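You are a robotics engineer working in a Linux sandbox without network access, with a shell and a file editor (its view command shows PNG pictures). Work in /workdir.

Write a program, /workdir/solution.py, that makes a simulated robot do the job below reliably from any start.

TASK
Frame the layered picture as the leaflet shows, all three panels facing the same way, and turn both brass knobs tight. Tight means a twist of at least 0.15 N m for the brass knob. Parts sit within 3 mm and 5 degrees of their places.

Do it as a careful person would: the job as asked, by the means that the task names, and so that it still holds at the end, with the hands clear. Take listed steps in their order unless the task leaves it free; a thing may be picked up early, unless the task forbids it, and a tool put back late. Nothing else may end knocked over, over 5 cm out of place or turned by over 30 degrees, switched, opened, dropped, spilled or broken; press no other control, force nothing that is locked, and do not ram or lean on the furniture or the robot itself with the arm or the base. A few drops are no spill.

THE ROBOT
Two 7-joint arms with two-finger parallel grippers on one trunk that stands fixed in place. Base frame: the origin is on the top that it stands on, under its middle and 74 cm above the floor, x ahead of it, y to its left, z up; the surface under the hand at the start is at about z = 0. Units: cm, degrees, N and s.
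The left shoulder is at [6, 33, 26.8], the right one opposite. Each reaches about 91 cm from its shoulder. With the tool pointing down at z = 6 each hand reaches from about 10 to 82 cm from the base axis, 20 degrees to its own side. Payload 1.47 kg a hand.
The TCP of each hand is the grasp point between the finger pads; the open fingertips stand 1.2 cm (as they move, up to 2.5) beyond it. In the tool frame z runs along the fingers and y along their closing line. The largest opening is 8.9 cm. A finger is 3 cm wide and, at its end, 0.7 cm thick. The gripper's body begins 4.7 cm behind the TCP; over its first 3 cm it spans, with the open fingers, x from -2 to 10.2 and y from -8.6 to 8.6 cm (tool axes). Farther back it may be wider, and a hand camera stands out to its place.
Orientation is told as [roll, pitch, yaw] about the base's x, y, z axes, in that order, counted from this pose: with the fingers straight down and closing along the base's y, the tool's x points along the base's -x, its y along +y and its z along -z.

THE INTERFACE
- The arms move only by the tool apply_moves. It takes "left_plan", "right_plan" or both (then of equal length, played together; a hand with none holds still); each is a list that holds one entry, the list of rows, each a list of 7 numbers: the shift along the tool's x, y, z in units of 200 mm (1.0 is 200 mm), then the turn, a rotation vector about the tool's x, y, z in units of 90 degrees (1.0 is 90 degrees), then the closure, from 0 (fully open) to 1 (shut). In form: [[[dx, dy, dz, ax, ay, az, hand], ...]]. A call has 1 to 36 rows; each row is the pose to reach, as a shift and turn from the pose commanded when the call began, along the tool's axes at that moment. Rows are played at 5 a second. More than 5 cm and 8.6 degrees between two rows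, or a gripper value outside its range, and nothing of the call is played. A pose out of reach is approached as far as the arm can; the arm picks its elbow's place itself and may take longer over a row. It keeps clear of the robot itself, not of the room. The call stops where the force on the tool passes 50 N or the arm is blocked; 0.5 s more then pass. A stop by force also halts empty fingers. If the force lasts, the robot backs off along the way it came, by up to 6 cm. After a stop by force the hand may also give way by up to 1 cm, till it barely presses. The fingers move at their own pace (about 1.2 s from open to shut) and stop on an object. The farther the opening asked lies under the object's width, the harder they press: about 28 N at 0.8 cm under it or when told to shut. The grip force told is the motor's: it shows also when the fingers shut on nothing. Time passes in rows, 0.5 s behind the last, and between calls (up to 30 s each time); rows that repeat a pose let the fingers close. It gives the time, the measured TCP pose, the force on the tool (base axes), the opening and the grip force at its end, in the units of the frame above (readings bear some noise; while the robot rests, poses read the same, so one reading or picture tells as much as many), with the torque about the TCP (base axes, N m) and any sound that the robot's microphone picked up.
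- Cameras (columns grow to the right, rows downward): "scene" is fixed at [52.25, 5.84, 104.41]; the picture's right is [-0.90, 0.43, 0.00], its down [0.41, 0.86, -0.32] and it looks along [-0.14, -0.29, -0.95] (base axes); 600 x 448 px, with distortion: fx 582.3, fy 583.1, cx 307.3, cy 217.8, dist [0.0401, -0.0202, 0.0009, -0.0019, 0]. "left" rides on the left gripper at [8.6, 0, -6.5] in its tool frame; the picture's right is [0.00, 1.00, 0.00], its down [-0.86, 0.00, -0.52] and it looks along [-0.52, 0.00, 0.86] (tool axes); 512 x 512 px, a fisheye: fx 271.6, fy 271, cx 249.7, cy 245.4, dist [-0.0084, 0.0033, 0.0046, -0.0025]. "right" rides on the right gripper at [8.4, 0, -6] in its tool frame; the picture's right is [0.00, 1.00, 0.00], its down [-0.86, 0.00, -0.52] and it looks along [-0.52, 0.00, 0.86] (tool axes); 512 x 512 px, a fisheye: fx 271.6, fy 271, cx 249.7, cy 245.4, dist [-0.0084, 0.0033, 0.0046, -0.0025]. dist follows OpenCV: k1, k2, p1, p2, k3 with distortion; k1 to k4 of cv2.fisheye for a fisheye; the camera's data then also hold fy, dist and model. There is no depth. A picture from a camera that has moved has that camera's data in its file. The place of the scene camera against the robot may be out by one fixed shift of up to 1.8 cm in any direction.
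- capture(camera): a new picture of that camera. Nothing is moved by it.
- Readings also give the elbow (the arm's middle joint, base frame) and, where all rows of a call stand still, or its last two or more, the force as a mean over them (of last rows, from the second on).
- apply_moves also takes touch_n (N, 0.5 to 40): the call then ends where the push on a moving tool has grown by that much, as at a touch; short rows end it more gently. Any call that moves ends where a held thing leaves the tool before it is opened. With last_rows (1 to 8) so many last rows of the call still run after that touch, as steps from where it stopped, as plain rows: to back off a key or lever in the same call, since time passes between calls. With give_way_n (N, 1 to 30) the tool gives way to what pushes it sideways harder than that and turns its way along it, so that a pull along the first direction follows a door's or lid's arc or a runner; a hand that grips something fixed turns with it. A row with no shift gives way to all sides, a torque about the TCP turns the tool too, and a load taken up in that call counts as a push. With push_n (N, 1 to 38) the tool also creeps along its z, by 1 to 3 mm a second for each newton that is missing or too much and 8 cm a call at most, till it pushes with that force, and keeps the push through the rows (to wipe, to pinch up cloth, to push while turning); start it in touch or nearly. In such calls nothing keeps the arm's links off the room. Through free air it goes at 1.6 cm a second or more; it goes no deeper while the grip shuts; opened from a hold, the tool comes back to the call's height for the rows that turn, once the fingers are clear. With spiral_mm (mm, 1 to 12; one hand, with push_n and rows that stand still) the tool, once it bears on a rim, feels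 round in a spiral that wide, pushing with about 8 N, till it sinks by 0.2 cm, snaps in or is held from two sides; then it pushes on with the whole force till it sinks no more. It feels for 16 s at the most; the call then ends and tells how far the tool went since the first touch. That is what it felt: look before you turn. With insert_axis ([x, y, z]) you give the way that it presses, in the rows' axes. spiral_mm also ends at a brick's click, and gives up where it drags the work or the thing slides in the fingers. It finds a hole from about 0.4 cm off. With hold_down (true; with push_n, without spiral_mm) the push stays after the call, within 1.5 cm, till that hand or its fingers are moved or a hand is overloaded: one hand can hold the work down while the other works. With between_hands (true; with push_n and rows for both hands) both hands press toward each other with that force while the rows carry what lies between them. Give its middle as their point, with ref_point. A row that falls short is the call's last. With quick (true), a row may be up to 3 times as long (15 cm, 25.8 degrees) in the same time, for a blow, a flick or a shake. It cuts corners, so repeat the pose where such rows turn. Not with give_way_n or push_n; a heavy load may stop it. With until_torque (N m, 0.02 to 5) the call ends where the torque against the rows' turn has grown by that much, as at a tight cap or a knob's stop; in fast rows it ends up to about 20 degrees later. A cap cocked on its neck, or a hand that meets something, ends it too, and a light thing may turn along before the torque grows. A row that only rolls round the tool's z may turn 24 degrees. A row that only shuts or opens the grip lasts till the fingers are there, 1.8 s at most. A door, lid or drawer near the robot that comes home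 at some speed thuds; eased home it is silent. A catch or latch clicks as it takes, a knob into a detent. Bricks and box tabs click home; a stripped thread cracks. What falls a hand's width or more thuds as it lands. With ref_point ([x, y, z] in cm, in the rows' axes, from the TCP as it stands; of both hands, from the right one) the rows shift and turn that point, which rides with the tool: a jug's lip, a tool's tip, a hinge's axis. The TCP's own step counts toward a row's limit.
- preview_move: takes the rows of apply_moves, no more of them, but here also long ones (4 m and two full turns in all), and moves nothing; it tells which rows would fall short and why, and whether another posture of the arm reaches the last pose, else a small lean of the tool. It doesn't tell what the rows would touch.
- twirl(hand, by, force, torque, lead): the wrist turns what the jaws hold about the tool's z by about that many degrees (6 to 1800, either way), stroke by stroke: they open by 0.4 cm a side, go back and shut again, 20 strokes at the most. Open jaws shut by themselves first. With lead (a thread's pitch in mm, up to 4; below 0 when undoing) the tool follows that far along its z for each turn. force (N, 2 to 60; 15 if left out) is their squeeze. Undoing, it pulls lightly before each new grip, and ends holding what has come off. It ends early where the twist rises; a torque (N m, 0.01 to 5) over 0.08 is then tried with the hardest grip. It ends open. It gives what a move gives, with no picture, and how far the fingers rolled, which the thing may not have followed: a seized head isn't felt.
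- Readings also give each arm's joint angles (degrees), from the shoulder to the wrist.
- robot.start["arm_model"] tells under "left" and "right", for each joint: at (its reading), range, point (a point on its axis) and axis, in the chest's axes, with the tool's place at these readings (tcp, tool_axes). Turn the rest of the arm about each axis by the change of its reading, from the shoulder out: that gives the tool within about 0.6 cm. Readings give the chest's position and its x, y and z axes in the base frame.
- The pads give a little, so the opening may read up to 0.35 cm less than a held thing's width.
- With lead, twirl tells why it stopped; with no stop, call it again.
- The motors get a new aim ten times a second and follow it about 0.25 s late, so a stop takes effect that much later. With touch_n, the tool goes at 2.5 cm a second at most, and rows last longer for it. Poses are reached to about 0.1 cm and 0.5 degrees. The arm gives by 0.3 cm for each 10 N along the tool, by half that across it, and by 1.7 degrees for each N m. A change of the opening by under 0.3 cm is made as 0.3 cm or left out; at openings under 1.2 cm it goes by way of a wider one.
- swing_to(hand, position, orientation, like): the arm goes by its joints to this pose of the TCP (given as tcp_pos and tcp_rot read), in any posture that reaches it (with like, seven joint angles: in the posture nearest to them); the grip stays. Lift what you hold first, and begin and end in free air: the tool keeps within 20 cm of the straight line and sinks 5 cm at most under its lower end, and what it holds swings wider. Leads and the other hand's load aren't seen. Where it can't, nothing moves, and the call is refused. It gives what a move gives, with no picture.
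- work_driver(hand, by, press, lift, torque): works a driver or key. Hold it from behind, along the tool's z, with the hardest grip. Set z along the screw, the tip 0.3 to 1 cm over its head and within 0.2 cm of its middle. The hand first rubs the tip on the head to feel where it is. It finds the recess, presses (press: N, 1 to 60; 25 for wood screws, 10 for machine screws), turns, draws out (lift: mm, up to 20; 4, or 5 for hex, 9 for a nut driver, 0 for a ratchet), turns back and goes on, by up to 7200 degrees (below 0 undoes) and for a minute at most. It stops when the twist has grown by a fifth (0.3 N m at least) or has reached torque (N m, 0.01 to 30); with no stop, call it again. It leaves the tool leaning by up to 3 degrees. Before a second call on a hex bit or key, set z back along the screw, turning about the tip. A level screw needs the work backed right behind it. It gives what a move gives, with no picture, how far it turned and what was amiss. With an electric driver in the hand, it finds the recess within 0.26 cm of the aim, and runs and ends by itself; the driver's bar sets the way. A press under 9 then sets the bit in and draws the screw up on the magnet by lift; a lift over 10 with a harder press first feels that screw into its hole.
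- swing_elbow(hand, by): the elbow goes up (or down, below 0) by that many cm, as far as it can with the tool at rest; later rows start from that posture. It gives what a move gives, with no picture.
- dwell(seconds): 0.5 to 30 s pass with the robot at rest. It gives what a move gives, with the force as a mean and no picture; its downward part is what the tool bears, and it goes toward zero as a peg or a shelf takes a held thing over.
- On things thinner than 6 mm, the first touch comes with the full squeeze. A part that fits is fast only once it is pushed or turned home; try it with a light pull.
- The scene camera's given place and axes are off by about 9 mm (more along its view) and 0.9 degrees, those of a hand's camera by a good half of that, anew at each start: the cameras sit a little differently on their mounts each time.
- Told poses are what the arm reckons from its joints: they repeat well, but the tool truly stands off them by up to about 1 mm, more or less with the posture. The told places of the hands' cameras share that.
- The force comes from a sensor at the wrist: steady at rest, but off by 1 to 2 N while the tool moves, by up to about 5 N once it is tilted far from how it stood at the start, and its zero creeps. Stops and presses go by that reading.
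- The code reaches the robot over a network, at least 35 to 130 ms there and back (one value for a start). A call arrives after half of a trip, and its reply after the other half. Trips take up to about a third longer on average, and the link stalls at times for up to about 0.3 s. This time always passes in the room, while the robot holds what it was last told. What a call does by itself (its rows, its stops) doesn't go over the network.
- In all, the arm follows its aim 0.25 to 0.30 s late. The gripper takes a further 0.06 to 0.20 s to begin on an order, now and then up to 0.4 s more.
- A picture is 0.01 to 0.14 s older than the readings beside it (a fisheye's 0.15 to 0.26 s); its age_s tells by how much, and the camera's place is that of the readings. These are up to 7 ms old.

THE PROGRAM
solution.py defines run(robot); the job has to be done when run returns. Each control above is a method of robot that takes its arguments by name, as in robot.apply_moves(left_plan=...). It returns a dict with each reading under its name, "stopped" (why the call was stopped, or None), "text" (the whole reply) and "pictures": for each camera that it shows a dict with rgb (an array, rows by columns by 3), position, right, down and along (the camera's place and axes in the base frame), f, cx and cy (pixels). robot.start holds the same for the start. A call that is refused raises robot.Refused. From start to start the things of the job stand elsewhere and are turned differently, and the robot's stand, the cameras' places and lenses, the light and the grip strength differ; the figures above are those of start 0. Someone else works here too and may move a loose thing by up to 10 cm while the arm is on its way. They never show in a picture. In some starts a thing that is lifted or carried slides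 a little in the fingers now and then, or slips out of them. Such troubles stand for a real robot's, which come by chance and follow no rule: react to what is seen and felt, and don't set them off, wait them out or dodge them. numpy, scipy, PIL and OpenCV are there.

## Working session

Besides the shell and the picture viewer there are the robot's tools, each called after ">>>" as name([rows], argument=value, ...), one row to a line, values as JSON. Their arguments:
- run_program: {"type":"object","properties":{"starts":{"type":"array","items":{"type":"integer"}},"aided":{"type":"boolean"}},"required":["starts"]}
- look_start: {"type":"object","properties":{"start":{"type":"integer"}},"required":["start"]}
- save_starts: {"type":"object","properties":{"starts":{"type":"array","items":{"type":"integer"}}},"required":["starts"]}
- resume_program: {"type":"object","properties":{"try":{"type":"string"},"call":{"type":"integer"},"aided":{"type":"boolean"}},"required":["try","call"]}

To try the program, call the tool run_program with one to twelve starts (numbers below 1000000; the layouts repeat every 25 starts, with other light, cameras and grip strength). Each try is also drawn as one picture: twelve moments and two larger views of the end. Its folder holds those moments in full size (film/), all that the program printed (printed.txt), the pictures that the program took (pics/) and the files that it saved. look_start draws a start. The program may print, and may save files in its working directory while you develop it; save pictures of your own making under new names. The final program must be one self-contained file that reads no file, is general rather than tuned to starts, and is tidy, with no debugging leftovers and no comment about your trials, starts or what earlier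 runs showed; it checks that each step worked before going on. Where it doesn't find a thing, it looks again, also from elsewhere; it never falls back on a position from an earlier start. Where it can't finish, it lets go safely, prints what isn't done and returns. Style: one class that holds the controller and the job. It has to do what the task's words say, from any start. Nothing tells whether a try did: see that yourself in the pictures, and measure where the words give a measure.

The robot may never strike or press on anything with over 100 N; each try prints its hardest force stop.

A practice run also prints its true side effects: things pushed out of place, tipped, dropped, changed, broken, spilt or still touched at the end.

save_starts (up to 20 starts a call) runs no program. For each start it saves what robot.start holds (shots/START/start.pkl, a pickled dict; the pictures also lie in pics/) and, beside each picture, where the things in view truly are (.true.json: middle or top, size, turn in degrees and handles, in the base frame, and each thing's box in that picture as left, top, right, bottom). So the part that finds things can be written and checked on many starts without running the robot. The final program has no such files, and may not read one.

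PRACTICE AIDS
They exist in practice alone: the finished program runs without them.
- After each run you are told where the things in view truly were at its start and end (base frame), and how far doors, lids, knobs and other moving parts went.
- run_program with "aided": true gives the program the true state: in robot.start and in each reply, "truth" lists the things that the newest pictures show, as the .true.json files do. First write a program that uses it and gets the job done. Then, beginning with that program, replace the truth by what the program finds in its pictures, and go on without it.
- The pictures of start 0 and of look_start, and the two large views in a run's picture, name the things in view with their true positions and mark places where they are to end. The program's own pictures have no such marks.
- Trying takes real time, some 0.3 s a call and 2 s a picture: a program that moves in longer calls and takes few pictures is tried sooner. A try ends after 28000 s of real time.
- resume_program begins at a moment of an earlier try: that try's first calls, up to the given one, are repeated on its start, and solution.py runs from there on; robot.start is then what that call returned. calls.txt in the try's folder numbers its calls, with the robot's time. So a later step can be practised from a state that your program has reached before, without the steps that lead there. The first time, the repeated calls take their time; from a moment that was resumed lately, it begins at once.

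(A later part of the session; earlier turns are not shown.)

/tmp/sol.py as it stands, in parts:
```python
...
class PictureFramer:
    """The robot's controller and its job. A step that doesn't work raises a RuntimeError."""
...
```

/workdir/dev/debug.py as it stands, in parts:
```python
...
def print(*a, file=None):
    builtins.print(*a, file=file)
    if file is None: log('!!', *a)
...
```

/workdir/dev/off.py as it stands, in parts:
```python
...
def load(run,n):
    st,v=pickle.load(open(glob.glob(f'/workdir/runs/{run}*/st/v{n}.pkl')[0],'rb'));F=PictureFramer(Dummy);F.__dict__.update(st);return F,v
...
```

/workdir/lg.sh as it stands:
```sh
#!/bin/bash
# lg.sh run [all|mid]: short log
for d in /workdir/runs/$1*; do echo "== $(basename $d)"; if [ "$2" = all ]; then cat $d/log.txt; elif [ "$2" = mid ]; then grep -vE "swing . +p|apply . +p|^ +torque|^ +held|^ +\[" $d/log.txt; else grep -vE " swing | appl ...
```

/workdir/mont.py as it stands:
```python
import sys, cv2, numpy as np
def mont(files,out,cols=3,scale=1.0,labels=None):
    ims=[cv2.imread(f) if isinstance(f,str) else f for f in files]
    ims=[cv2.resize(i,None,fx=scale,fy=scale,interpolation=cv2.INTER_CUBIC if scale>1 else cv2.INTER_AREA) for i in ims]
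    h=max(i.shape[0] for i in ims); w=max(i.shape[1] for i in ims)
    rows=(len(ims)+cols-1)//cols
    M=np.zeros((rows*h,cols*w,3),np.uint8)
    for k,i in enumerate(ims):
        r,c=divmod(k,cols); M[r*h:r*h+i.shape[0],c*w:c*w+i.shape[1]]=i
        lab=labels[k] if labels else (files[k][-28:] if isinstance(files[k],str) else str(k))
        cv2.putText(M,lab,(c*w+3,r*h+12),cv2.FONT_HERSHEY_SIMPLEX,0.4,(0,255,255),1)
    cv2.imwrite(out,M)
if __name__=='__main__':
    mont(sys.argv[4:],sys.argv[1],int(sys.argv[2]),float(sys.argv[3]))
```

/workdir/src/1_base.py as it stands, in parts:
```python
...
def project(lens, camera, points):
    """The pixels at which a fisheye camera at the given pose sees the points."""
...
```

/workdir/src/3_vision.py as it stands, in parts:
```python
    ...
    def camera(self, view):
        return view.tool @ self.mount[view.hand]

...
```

```bash
cd /workdir && cat dev/debug.py dev/sab.py dev/w1.py dev/tt.py dev/off.py dev/svall.py dev/sv.py
```

```text
# ======================= DEV ONLY =======================
import pickle, time, traceback, os
np.set_printoptions(precision=2, suppress=True, linewidth=200)
RESUME = None
LOG = []
def log(*a):
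    with open('log.txt', 'a') as f: print(*a, file=f)
import builtins
def print(*a, file=None):
    builtins.print(*a, file=file)
    if file is None: log('!!', *a)
class Spy:
    def __init__(s, robot): s.r = robot; s.start = robot.start; s.Refused = robot.Refused; s.n = RESUME[1] if RESUME else 0; s.truth = {}; s.pics = 0
    def __getattr__(s, name):
        def call(**k):
            s.n += 1
            try: r = getattr(s.r, name)(**k)
            except s.r.Refused as e:
                s.n -= 1; log(f'   #{s.n} {name} REFUSED {str(e)[:300]}', np.round(k.get('like', [])), np.round(k.get('position', []))); raise
            if 'truth' in r: s.truth = r['truth']
            h = k.get('hand') or next((x[:-5] for x in k if x.endswith('_plan')), None)
            if name == 'capture': s.pics += 1
            if h and name != 'preview_move':
                o = {a: b for a, b in k.items() if not a.endswith('_plan') and a not in ('hand', 'position', 'orientation', 'like')}
                dev = np.abs(np.array(r[h + '_joint angles']) - k['like']).max() if 'like' in k else 0
                log(f"   #{s.n} t{r['time_s']:.0f} {name[:5]} {h[0]} {o or ''} p{np.array(r[h + '_tcp_pos'])} F{np.round(r[h + '_wrist_force'], 1)} w{r[h + '_grip_width']}",
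                    f"UNLIKE {np.round(k['like'])} {np.round(r[h + '_joint angles'])}" if dev > 12 else '', 'STOP ' + r['stopped'].replace('the force on the tool changed by as much as was asked','touch').split('; the commanded')[0][:200] if r['stopped'] else '',
                    *[f'{a}={b}' for a, b in r.items() if a not in s.start and a not in ('stopped', 'text', 'truth') and 'mean force' not in a and 'joints allow' not in a and not a.startswith('stopped')])
                if 'until_torque' in k: log('       torque', r[h + '_wrist_torque'], np.round(r[h + '_joint angles']))
                if name == 'twirl' or 'spiral_mm' in k: log('      ', [l for l in r['text'].split('\n') if not l.startswith(('left_', 'right_', 'chest', 'time'))], r[h + '_wrist_torque'])
            return r
        return call
class Dev(PictureFramer):
    def err(s, t):
        c = [u for u in s.robot.truth if t.kind in u['name'].split()[-1:] + u['name'].split()[:1]]
        if not c: return ''
        u = min(c, key=lambda u: np.linalg.norm(middle_of(t) - u['centre']))
        return f"err{middle_of(t) - u['centre']} tilt {angle_between(t.pose[:3, 2], Z):.1f}/{u['tilt']}"
    def note(s, r):
        ok = super().note(r)
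        for t in s.things:
            if t.hand and s.robot.truth and 'pictures' not in r or t.hand and s.robot.truth and not r['pictures']: log('         held', s.err(t))
        return ok
    def state(s): return {k: v for k, v in s.__dict__.items() if k != 'robot'}
    def snap(s, hand):
        v = super().snap(hand); os.makedirs('st', exist_ok=True)
        pickle.dump((s.state(), v), open(f'st/v{s.robot.n}.pkl', 'wb')); return v
    def refresh(s, t, view):
        b = t.pose; ok = super().refresh(t, view); a = t.pose
        f = s.fit(t, [view], (2,), (1e-4,) * 6)
        log(f'  #{s.robot.n} refresh {t.kind} {ok} m{f.match:.2f} seen{f.seen:.0f}', step_between(b, a), s.err(t)); return ok
    def best_fit(s, *a, **k):
        s.last_fit = super().best_fit(*a, **k); return s.last_fit
    def examine(s, t):
        ok = super().examine(t); f = s.last_fit
        log(f' #{s.robot.n} examine {t.kind} {ok} m{f.match:.2f} lead{f.lead:.1f}', middle_of(t), s.err(t)); return ok
    def pick(s, t, w):
        log(f' #{s.robot.n} pick {t.kind} {w.hand} cost{w.cost:.1f} lean{angle_between((spot_pose(w.spot, w.pose) @ w.grasp.pose)[:3, 2], -Z):.0f}', w.joints.round(), 'grasp', w.grasp.pose[:3, 3], w.grasp.pose[:3, 2]); return super().pick(t, w)
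    def put(s, t, w):
        pickle.dump((s.state(), t, w), open(f'st/p{s.robot.n}.pkl', 'wb'))
        log(f' #{s.robot.n} put {t.kind} final={w.spot.final} cost{w.cost:.1f} lean{angle_between((spot_pose(w.spot, w.pose) @ w.grasp.pose)[:3, 2], -Z):.0f}', w.joints.round()); return super().put(t, w)
    def find_again(s, t, views):
        ok = super().find_again(t, views); log(f' #{s.robot.n} find_again {t.kind} {len(views)} {ok}', middle_of(t), s.err(t)); return ok
    def calibrate(s, h):
        if h not in s.calibrated: super().calibrate(h); log(' calibrated', h, s.mount[h][:3, 3], s.err(s.all_of('plinth')[0]))
    def survey(s):
        if not s.things:
            super().survey(); log('survey', *[f'{t.kind}{s.err(t)[3:].split(" tilt")[0]}' for t in s.things])
    def level_out(s, t): log(f' #{s.robot.n} level_out'); return super().level_out(t)
    def install(s, kind):
        os.makedirs('st', exist_ok=True); pickle.dump(s.state(), open(f'st/s{s.robot.n}.pkl', 'wb'))
        log(f"#{s.robot.n} INSTALL {kind} t{s.reading['time_s']:.0f}"); return super().install(kind)
def run(robot):
    F = Dev(Spy(robot)); t0 = time.time(); os.makedirs('st', exist_ok=True)
    try:
        if RESUME:
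            d = f'/workdir/runs/{RESUME[0]}/st/'
            if os.path.exists(d + f's{RESUME[1]}.pkl'): F.__dict__.update(pickle.load(open(d + f's{RESUME[1]}.pkl', 'rb')))
            if RESUME[0].startswith('009') and F.things:
                for p in F.all_of(*PANELS): p.base, = F.all_of('rack')
                for p in F.things: p.misses = 0
            for p in F.things: vars(p).setdefault('failed', []); vars(p).setdefault('tight', False)
            F.balked = {h: [] for h in HANDS}
            if F.things and 'experiment' in globals(): return experiment(F)
            if not F.things:
                st, t, w = pickle.load(open(d + f'p{RESUME[1]}.pkl', 'rb')); F.__dict__.update(st)
                if 'experiment' in globals(): return experiment(F, t, w)
                F.put(t, w)
        whole(F) if 'whole' in globals() else F.run()
    except Exception: log(traceback.format_exc()); print(traceback.format_exc().splitlines()[-1])
    print('done', sum(t.done for t in F.things), 'calls', F.robot.n, 'pics', F.robot.pics, 'real', round(time.time() - t0), 'cpu', round(time.process_time()))

# ---- dev: lets go of parts on purpose, to practise the recovery
SAB = dict(kinds=PANELS, p=1.0, t=(0.5, 7.0))
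Plain = Dev
class Dev(Plain):
    due = None
    def pick(s, t, w):
        if not hasattr(s, 'rng'): s.rng = np.random.default_rng(int(s.robot.start['pictures']['scene']['rgb'].sum()) if s.robot.start.get('pictures') else 1)
        s.victim = t if t.kind in SAB['kinds'] and not getattr(t, 'dropped', False) and s.rng.random() < SAB['p'] else None
        t.dropped = True; s.due = None
        return super().pick(t, w)
    def drop(s, hand):
        t, s.victim = s.victim, None
        s.robot.apply_moves(**{hand + '_plan': [[[0] * 6 + [float(1 - (s.width(hand) + .5) / 8.9)]] * 3]})
        log(f' #{s.robot.n} DROP {t.kind} from', middle_of(t))
        if t.kind in PANELS or t.kind == 'knob' or lowest(solid_of(t)) > 5:
            r = s.robot.apply_moves(**{hand + '_plan': [[[0] * 6 + [1]]]})
        else:
            up = (step_between(s.commanded(hand), shift(z=5) @ s.commanded(hand)) / ROW_UNITS)
            s.robot.apply_moves(**{hand + '_plan': [[(up * k / 4).tolist() + [float(1 - (s.width(hand) + .5) / 8.9)] for k in (1, 2, 3, 4)]]})
            r = s.robot.apply_moves(**{hand + '_plan': [[[0] * 6 + [1]]]})
        s.note({**r, 'stopped': 'the held thing left the tool'})
    def armed(s, hand):
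        if getattr(s, 'victim', None) is None or s.victim.hand != hand: return False
        if s.due is None: s.due = s.rng.uniform(*SAB['t']) + 1.7
        return True
    def play(s, hand, path, **o):
        if s.armed(hand):
            k = max(int(s.due / .2), 1); s.due -= .2 * len(path) + .5
            if k <= len(path): super().play(hand, path[:k], **o); s.drop(hand)
        return super().play(hand, path, **o)
    def swing(s, hand, joints):
        if s.armed(hand):
            f = max(s.due / 2.5, .1); s.due -= 3
            if f < 1:
                t, s.victim = s.victim, None; super().swing(hand, s.joints(hand) + f * (joints - s.joints(hand))); s.victim = t; s.drop(hand)
        return super().swing(hand, joints)
def whole(F):
    F.survey(); F.install('post'); F.install('post')
    for kind in PANELS:
        t = F.next_of(kind)
        try: F.advance(t)
        except RuntimeError as e:
            log('!!', e)
            if 'slipped' not in str(e): return
        views = list(itertools.islice(F.look_round(middle_of(t) * (1, 1, 0) + circle(0, 2, 10), 32), 4))
        tr = [u for u in F.robot.truth if kind in u['name']]
        log('TRUTH', F.robot.n, tr and {k: tr[0][k] for k in ('name', 'centre', 'yaw', 'tilt', 'foot_top_z')})
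        pickle.dump((F.state(), t, views, F.robot.truth), open(f'st/d_{kind}.pkl', 'wb'))
        F.things = F.others([t])
exec(open('/workdir/dev/off.py').read())
ims=[];labs=[]
for f in sorted(glob.glob(f'/workdir/runs/{sys.argv[1]}*/st/d_*.pkl')):
    st,t,V,T=pickle.load(open(f,'rb'));F=PictureFramer(Dummy);F.__dict__.update(st);F.things=F.others([t]);V=V[:int(sys.argv[2])]
    u=[u for u in T if t.kind in u['name']][0];t0=time.time()
    G=F.tumbled_poses(V,t);t1=time.time()
    F.things.append(t);t.pose=G[0][0];e0=middle_of(t)-u['centre']
    fits=[F.best_fit(t,g,V,(12,8,5,3,2,1.5),LOOSE) for g in G];b=max(fits,key=lambda f:f.evidence/(f.seen+20));t.pose=b.pose
    print(f.split('start')[1][:3],t.kind,np.sort(F.dbg[0])[[-1,-6,-12]],e0,'->',middle_of(t)-u['centre'],round(angle_between(t.pose[:3,2],Z)),u['tilt'],np.array([f.match for f in fits]),round(t1-t0),round(time.time()-t1))
    ims.append(overlay(F,V[1],[t],1.2,(300,240)));labs.append(f.split('start')[1][:3]+t.kind)
mont(ims,'/workdir/v/a.png',6,1,labs)
import sys,glob,pickle,time,os
sys.path.insert(0,'/workdir')
import numpy as np,cv2
from mont import mont
np.set_printoptions(precision=2,suppress=True,linewidth=170)
open('/tmp/sol.py','w').write(''.join(open(f).read() for f in sorted(glob.glob('/workdir/src/[1-9]*.py'))))
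exec(compile(open('/tmp/sol.py').read(),'/tmp/sol.py','exec'))
class Dummy:
    start={}
def overlay(F,view,things=None,scale=2,size=None,gamma=.7):
    cam=F.camera(view);things=things or F.things
    c=np.array([256,200.]) if size is None else project(view.lens,cam,middle_of(things[0])[None])[0].clip(60,450)
    size=size or (int(512*scale),int(400*scale))
    M=np.array([[scale,0,size[0]/2-scale*c[0]],[0,scale,size[1]/2-scale*c[1]]],float)
    im=cv2.warpAffine((255*(view.lens['rgb'][:,:,::-1]/255.)**gamma).astype(np.uint8),M,size,flags=cv2.INTER_CUBIC)
    for t in things:
        e=F.find_edges(t,view,cam,2,grown(np.vstack([boxes()]+[solid_of(u) for u in F.things if u is not t]),-.08))
        if e is None: continue
        for p,o,s in zip(project(view.lens,cam,e.points)@M[:,:2].T+M[:,2],e.offset,e.strength):
            cv2.circle(im,tuple(np.round(p).astype(int)),1,(0,255,0) if abs(o)<1 and s>.4 else (0,0,255),-1)
    return im
def survey(d):
    F=PictureFramer(Dummy);V=[]
    for r in pickle.load(open(d+'/log.pkl','rb')):
        (h,c),=r['pictures'].items();F.reading=r['reading']
        V.append(F.make_view(h,c))
    return F,V
def load(run,n):
    st,v=pickle.load(open(glob.glob(f'/workdir/runs/{run}*/st/v{n}.pkl')[0],'rb'));F=PictureFramer(Dummy);F.__dict__.update(st);return F,v
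def views(run): return sorted(int(os.path.basename(f)[1:-4]) for f in glob.glob(f'/workdir/runs/{run}*/st/v*.pkl'))
exec(open('/workdir/dev/sv.py').read())
for run,start,F,V in surveys(sys.argv[1]):
    t0=time.time();ok=F.map_table(V);T=truth(start)
    bad=[f'{t.kind}:{terr(t,T):.1f}' for t in F.things if terr(t,T)>(1.2 if t.kind=='leaflet' else .6)]
    kinds=[t.kind for t in F.things];miss=[k for k,n in dict(rack=1,board=1,sky=1,hills=1,meadow=1,rail=1,post=2,knob=2).items() if kinds.count(k)!=n]
    for t in F.all_of('board',*PANELS):
        for u in T:
            if t.kind in u['name']:
                d=(np.degrees(np.arctan2(t.pose[1,0],t.pose[0,0]))-u['yaw']+180)%360-180
                if abs(d)>5: bad.append(f'{t.kind}-yaw{d:.0f}')
    print(run[:3],start,ok,bad,miss,round(time.time()-t0),end=' | ',flush=True)
exec(open('/workdir/dev/off.py').read())
import json,re
def truth(start):
    T=[]
    for f in glob.glob(f'/workdir/shots/{start%25}/pics/*.true.json'):
        for u in json.load(open(f))['things']:
            if not any(u['name']==w['name'] and np.allclose(u['centre'],w['centre'],atol=.3) for w in T): T.append(u)
    return T
def surveys(pat='0*'):
    for d in sorted(glob.glob(f'/workdir/runs/{pat}')):
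        run=os.path.basename(d);start=int(run.split('start')[1])
        if os.path.exists(d+'/log.pkl') and run.startswith('008'):
            F,V=survey(d)
        elif os.path.exists(d+'/log.txt') and open(d+'/log.txt').read().find('\nsurvey')>0:
            first=min(int(os.path.basename(f)[1:-4]) for f in glob.glob(d+'/st/s*.pkl'))
            ns=[n for n in views(run) if n<=first]
            if len(ns)<8: continue
            V=[load(run,n)[1] for n in ns];F=load(run,ns[-1])[0]
            for v in V: v.materials=v.light=None
        else: continue
        yield run,start,F,V
def terr(t,T):
    c=[u for u in T if t.kind in u['name'].split()[-1:]+u['name'].split()[:1]]
    return min([np.linalg.norm((middle_of(t)-u['centre'])[:2]) for u in c] or [-1])
```

```bash
cd /workdir && ls -d runs/03[34]* && for d in runs/034*; do echo $d $(grep -c '!!' $d/log.txt); done; du -sh runs; df -h . | tail -1
```

```text
runs/033_start500
runs/033_start501
runs/033_start503
runs/033_start506
runs/033_start510
runs/033_start512
runs/033_start516
runs/033_start517
runs/033_start519
runs/033_start521
runs/033_start522
runs/033_start524
runs/034_start407
runs/034_start500
runs/034_start503
runs/034_start516
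runs/034_start517
runs/034_start521
runs/034_start522
runs/034_start524
runs/034_start407 4
runs/034_start500 2
runs/034_start503 4
runs/034_start516 4
runs/034_start517 9
runs/034_start521 13
runs/034_start522 4
runs/034_start524 4
7.4G	runs
/dev/vda        252G  8.9G   73G  11% /
```

```bash
cd /workdir && ./lg.sh 034_start517 | head -70; ./lg.sh 034_start521 | head -40
```

```text
== 034_start517
survey leaflet[-.5 .01 -.02] plinth[.04 .01 0] rack[-.02 0 0] sky[.04 .06 0] hills[.1 -.02 -.02] meadow[-.04 .01 -.25] board rail[-.04 -.04 .02] post[.01 -.03 .08] post[.01 -.04 .1] knob[-.04 -.03 .07] knob[.05 -.07 .03]
#29 INSTALL post t36
 calibrated right [9.17 -.1 -6.31] err[.03 -.01 0] tilt .0/0
 #50 examine post m0.70 lead23.8 [69.42 -70.02 1.8] err[.02 -.02 0] tilt 89.9/90
!! Trying again: no way was found to take hold of the post.
 #56 examine post m0.65 lead27.9 [69.41 -69.98 1.85] err[.01 .02 .05] tilt 89.7/90
!! Trying again: no way was found to take hold of the post.
 #62 examine post m0.58 lead21.1 [69.49 -70.04 1.85] err[.09 -.04 .05] tilt 89.8/90
!! Trying again: no way was found to take hold of the post.
 #68 examine post m0.66 lead20.1 [69.4 -69.96 1.86] err[0 .04 .06] tilt 89.7/90
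!! Trying again: no way was found to take hold of the post.
 #74 examine post m0.75 lead25.1 [69.41 -70.01 1.85] err[.01 -.01 .05] tilt 89.8/90
 #74 pick post right cost4.3 lean15 [-23. 66. -2. 36. -14. 76. -88.] grasp [2.45 0 6.4] [-.97 0 .26]
 #78 ref post m0.68 seen57 [0 -.01 .05 .01 0 0] err[.01 -.06 .05] tilt 89.8/90
 #83 put post final=False cost3.1 lean15 [-11. 18. 0 117. 19. 50 66.]
!! Trying again: the post slipped out of the fingers.
 #92 examine post False m0.26 lead5.6 [68.34 -57.28 2.45] err[-1.46 1.32 -.25] tilt 103.6/78
 #98 find_again post 2 [69.81 -58.65 2.71] err[.01 -.05 .01] tilt 78.5/78
 #104 examine post m0.70 lead36.6 [69.77 -58.63 2.69] err[-.03 -.03 -.01] tilt 77.7/78
 #104 pick post right cost2.1 lean48 [-22. 25. -9. 116. 96. 31. -133.] grasp [1.96 0 11.55] [-.5 0 -.87]
 #108 ref post m0.58 seen63 [-.01 -.07 0 -.27 .04 -.06] err[-.01 -.07 -.01] tilt 77.7/78
 #113 put post final=True cost1.1 lean30 [-37. -16. 17. 136. 15. 88. 17.]
 #117 ref post m0.80 seen63 [.06 .04 0 .11 -.06 .02] err[.03 0 .07] tilt .3/0
 #117 ref plinth m0.94 seen59 [.02 -.05 0 0 0 -.06] err[.05 .05 0] tilt .0/0
 #120 ref post m0.82 seen63 [.01 0 0 -.02 .1 .03] err[.01 -.06 .13] tilt .2/0
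 #120 ref plinth m0.94 seen52 [0 .02 0 0 0 -.01] err[.04 .03 -.01] tilt .0/0
 #137 examine post m0.70 lead7.8 [31.05 -35.51 9.61] err[.05 -.01 .01] tilt .2/0
#137 INSTALL post t202
 #143 examine post m0.79 lead20.8 [63.8 -51.3 8.33] err[0 0 .03] tilt .2/0
 #143 pick post right cost0.2 lean15 [-16. 19. -4. 102. 14. 47. -45.] grasp [.41 0 11.3] [-.26 0 -.97]
 #147 ref post m0.70 seen41 [.08 .03 0 0 0 -.06] err[-.06 -.06 .03] tilt .2/0
 #152 put post final=True cost0.2 lean15 [-24. -18. 4. 144. -7. 40 29.]
 #155 ref post m0.69 seen44 [-.01 -.01 -.02 -.28 .18 -.05] err[-.03 .01 0] tilt .5/0
 #155 ref plinth m0.82 seen59 [0 .08 0 0 0 0] err[.01 .01 -.01] tilt .0/0
 #158 ref post m0.71 seen44 [.05 -.01 .01 -.04 -.24 -.07] err[-.11 0 .03] tilt .1/0
 #158 ref plinth m0.85 seen66 [.04 .03 0 0 0 .02] err[-.04 .02 0] tilt .0/0
 #172 examine post m0.77 lead5.6 [44.79 -48.61 9.65] err[-.01 -.01 .05] tilt .2/0
 #180 examine meadow m0.79 lead0.0 [18.08 -23.19 3.45] err[-.02 .01 -.25] tilt .1/0
 #180 pick meadow right cost5.9 lean12 [-1. -20 5. 158. -163. -48. -153.] grasp [3.25 0 5.6] [-.17 0 -.98]
 #186 ref rack m0.68 seen255 [-.01 .03 .01 0 -.01 .01] err[-.04 -.03 .01] tilt .0/0
 #191 put meadow final=True cost2.1 lean10 [-9. -40 2. 149. -5. 63. -142.]
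 #193 DROP meadow from [17.97 -23.38 19.58]
!! the meadow slipped out of the fingers
TRUTH 208 {'name': 'meadow panel', 'centre': [18.7, -23.4, 4.4], 'yaw': -37.0, 'tilt': 7, 'foot_top_z': [1.0, 7.8]}
 #214 examine hills m0.73 lead0.2 [15.04 -27.46 5.41] err[.14 -.06 .01] tilt .1/0
 #214 pick hills right cost5.6 lean13 [60 -27. -16. 160 157. -55. -84.] grasp [5.75 0 7.3] [.17 0 -.98]
 #220 ref rack m0.64 seen199 [.06 .01 0 0 -.01 -.08] err[-.07 -.02 .02] tilt .0/0
 #225 put hills final=True cost1.8 lean10 [-20 -25. 2. 136. -4. 60 27.]
 #228 DROP hills from [21.25 -27.56 26.01]
!! the hills slipped out of the fingers
TRUTH 244 {'name': 'hills panel', 'centre': [20.7, -31.1, 4.0], 'yaw': -40.0, 'tilt': 74, 'foot_top_z': [2.3, 5.6]}
 #250 examine sky m0.63 lead0.8 [21.53 -18.6 7.21] err[.03 .1 .01] tilt 3.3/4
 #250 pick sky right cost1.0 lean10 [33. -52. -3. 163. 8. 73. 66.] grasp [1. 0 12.14] [-.17 0 -.98]
 #254 ref rack False m0.36 seen191 [-.03 -.09 0 .01 -.01 .26] err[.18 .19 .01] tilt .1/0
!! the sky is no longer where it was
!! done 2 calls 254 pics 59 real 710 cpu 77
== 034_start521
survey leaflet[-.18 -.08 -.03] plinth[.02 .04 0] rack sky[.04 .01 0] hills[0 .18 -.02] meadow[.04 .05 -.25] board[-.07 .08 0] rail[-.09 .01 .01] post[.03 -.01 .19] post[.02 .08 .02] knob[-.07 .11 .02] knob[.04 .07 .34]
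#29 INSTALL post t33
 calibrated right [8.78 -.11 -7.9] err[-.02 0 0] tilt .0/0
 #50 examine post m0.72 lead32.4 [16.33 18.53 1.55] err[-.07 .03 .05] tilt 90.8/91
 #50 pick post left cost4.8 lean61 [-29. 41. -5. 135. -149. -66. -12.] grasp [1.96 0 13.55] [-.5 0 -.87]
 calibrated left [8.79 -.38 -7.12] err[-.01 -.02 0] tilt .0/0
 #72 ref post False m0.39 seen57 [-.01 .04 .06 .21 .03 0] err[-.03 .07 .05] tilt 90.8/91
!! Trying again: the post is no longer where it was.
 #80 examine post m0.80 lead45.6 [16.37 18.53 1.48] err[-.03 .03 -.02] tilt 91.0/91
 #80 pick post left cost4.9 lean61 [-30 41. -4. 135. -150 -66. -12.] grasp [1.96 0 13.55] [-.5 0 -.87]
 #85 ref post False m0.40 seen57 [0 0 -.01 0 0 0] err[-.04 .03 -.02] tilt 91.0/91
!! Trying again: the post is no longer where it was.
 #93 examine post m0.79 lead45.5 [16.31 18.54 1.47] err[-.09 .04 -.03] tilt 90.9/91
 #93 pick post left cost5.0 lean61 [-30 41. -4. 135. -150 -66. -12.] grasp [1.96 0 13.55] [-.5 0 -.87]
 #98 ref post False m0.39 seen57 [0 .03 .01 .07 .01 0] err[-.07 .04 -.03] tilt 90.9/91
!! Trying again: the post is no longer where it was.
 #106 examine post m0.80 lead46.2 [16.35 18.52 1.5] err[-.05 .02 0] tilt 91.1/91
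 #106 pick post left cost5.0 lean62 [-30 41. -4. 135. -150 -66. -12.] grasp [1.96 0 13.55] [-.5 0 -.87]
 #111 ref post False m0.38 seen57 [0 .01 .02 -.02 0 0] err[-.04 .03 .01] tilt 91.1/91
!! Trying again: the post is no longer where it was.
 #119 examine post m0.80 lead45.8 [16.36 18.53 1.5] err[-.04 .03 0] tilt 91.1/91
 #119 pick post left cost5.0 lean62 [-31. 41. -4. 135. -150 -66. -12.] grasp [1.96 0 13.55] [-.5 0 -.87]
 #124 ref post False m0.39 seen57 [0 0 .01 .04 .01 0] err[-.04 .05 0] tilt 91.1/91
!! Trying again: the post is no longer where it was.
 #132 examine post m0.79 lead45.8 [16.35 18.54 1.48] err[-.05 .04 -.02] tilt 91.0/91
 #132 pick post left cost5.0 lean61 [-30 41. -4. 135. -150 -66. -12.] grasp [1.96 0 13.55] [-.5 0 -.87]
 #137 ref post False m0.37 seen57 [0 .04 -.01 .23 .04 0] err[-.05 .03 -.02] tilt 91.0/91
!! Trying again: the post is no longer where it was.
 #145 examine post m0.79 lead41.4 [16.36 18.54 1.48] err[-.04 .04 -.02] tilt 91.0/91
 #145 pick post left cost4.9 lean61 [-30 41. -4. 135. -150 -66. -12.] grasp [1.96 0 13.55] [-.5 0 -.87]
 #150 ref post False m0.40 seen57 [0 .01 -.01 -.12 -.02 0] err[-.03 .01 -.02] tilt 91.0/91
!! Trying again: the post is no longer where it was.
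 #158 examine post m0.78 lead46.3 [16.35 18.55 1.48] err[-.05 .05 -.02] tilt 91.0/91
 #158 pick post left cost5.0 lean61 [-30 41. -4. 135. -150 -66. -12.] grasp [1.96 0 13.55] [-.5 0 -.87]
 #163 ref post False m0.40 seen57 [0 0 -.02 -.06 -.01 0] err[-.05 .03 -.02] tilt 91.0/91
!! Trying again: the post is no longer where it was.
 #171 examine post m0.79 lead46.9 [16.36 18.53 1.49] err[-.04 .03 -.01] tilt 90.9/91
 #171 pick post left cost4.9 lean61 [-30 41. -4. 135. -150 -66. -12.] grasp [1.96 0 13.55] [-.5 0 -.87]
 #176 ref post False m0.37 seen57 [0 .01 .02 .03 0 0] err[-.03 .05 -.01] tilt 90.9/91
```

```bash
cd /workdir && wc -l src/* && ./lg.sh 034_start521 | sed -n 40,60p
```

```text
   704 src/1_base.py
   335 src/2_motion.py
   375 src/3_vision.py
   168 src/4_job.py
   317 src/5_skills.py
  1899 total
 #176 ref post False m0.37 seen57 [0 .01 .02 .03 0 0] err[-.03 .05 -.01] tilt 90.9/91
!! Trying again: the post is no longer where it was.
 #184 examine post m0.77 lead45.9 [16.35 18.54 1.48] err[-.05 .04 -.02] tilt 91.0/91
 #184 pick post left cost4.9 lean61 [-30 41. -4. 135. -150 -66. -12.] grasp [1.96 0 13.55] [-.5 0 -.87]
 #189 ref post False m0.37 seen57 [0 .03 -.01 .09 .01 0] err[-.04 .02 -.01] tilt 91.0/91
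!! Trying again: the post is no longer where it was.
 #197 examine post m0.81 lead44.8 [16.34 18.54 1.49] err[-.06 .04 -.01] tilt 91.0/91
 #197 pick post left cost5.0 lean62 [-30 41. -4. 135. -150 -66. -12.] grasp [1.96 0 13.55] [-.5 0 -.87]
 #202 ref post m0.41 seen57 [-.01 .04 .01 .1 .02 0] err[-.03 .04 -.01] tilt 91.0/91
 #207 put post final=True cost1.0 lean30 [56. 32. 6. 84. -24. 39. -140]
 #217 ref post m0.81 seen64 [0 -.02 .03 -.15 .05 .04] err[.03 .04 -.01] tilt .4/0
 #217 ref plinth m0.92 seen52 [.02 .03 0 0 0 0] err[-.04 -.03 -.01] tilt .0/0
 #220 ref post m0.83 seen64 [-.01 -.01 0 -.04 .07 -.01] err[-.07 .07 0] tilt .1/0
 #220 ref plinth m0.89 seen46 [.03 -.02 -.01 0 0 .04] err[-.05 0 -.01] tilt .0/0
 #241 examine post m0.68 lead4.8 [45.23 -29.29 9.61] err[-.07 .01 .01] tilt .1/0
#241 INSTALL post t356
 #247 examine post m0.78 lead26.0 [15.42 -16.69 8.22] err[.02 .01 -.08] tilt .3/0
 #247 pick post left cost0.3 lean15 [67. 9. 6. 113. 16. 59. 82.] grasp [.2 -.26 11.47] [0 .26 -.97]
 #253 ref post m0.77 seen48 [0 .04 0 0 .01 -.25] err[-.02 0 -.08] tilt .3/0
 #258 put post final=True cost0.3 lean15 [64. 27. 8. 85. -16. 78. -50]
 #262 ref post m0.61 seen55 [0 -.05 .05 -.15 .16 .1] err[.08 .05 -.05] tilt .2/0
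```

```bash
cd /workdir && cat > t9.py <<'E'
exec(open('/workdir/dev/off.py').read())
ims=[];labs=[]
for f in sorted(glob.glob(f'/workdir/runs/034*/st/d_sky.pkl')):
    st,t,V,T=pickle.load(open(f,'rb'));F=PictureFramer(Dummy);F.__dict__.update(st)
    u=[u for u in T if t.kind in u['name']][0]
    print(f,u['centre'],u['tilt'],u['yaw'],u['foot_top_z'])
    for v in V[:2]:
        c=project(v.lens,F.camera(v),np.array([u['centre']],float))[0].clip(130,380).astype(int)
        ims.append(v.lens['rgb'][c[1]-130:c[1]+130,c[0]-130:c[0]+130,::-1].copy());labs.append(f.split('start')[1][:3])
mont(ims,'/workdir/v/a.png',4,1,labs)
E
python3 t9.py
```

```text
/workdir/runs/034_start407/st/d_sky.pkl [50.9, -37.2, 2.0] 90 178.0 [0.0, 3.9]
/workdir/runs/034_start503/st/d_sky.pkl [18.7, -14.0, 8.6] 0 -44.0 [2.4, 14.8]
/workdir/runs/034_start516/st/d_sky.pkl [27.0, -12.8, 0.6] 93 -45.0 [0.0, 1.2]
/workdir/runs/034_start522/st/d_sky.pkl [20.8, -18.2, 7.2] 5 -54.0 [1.0, 13.3]
```

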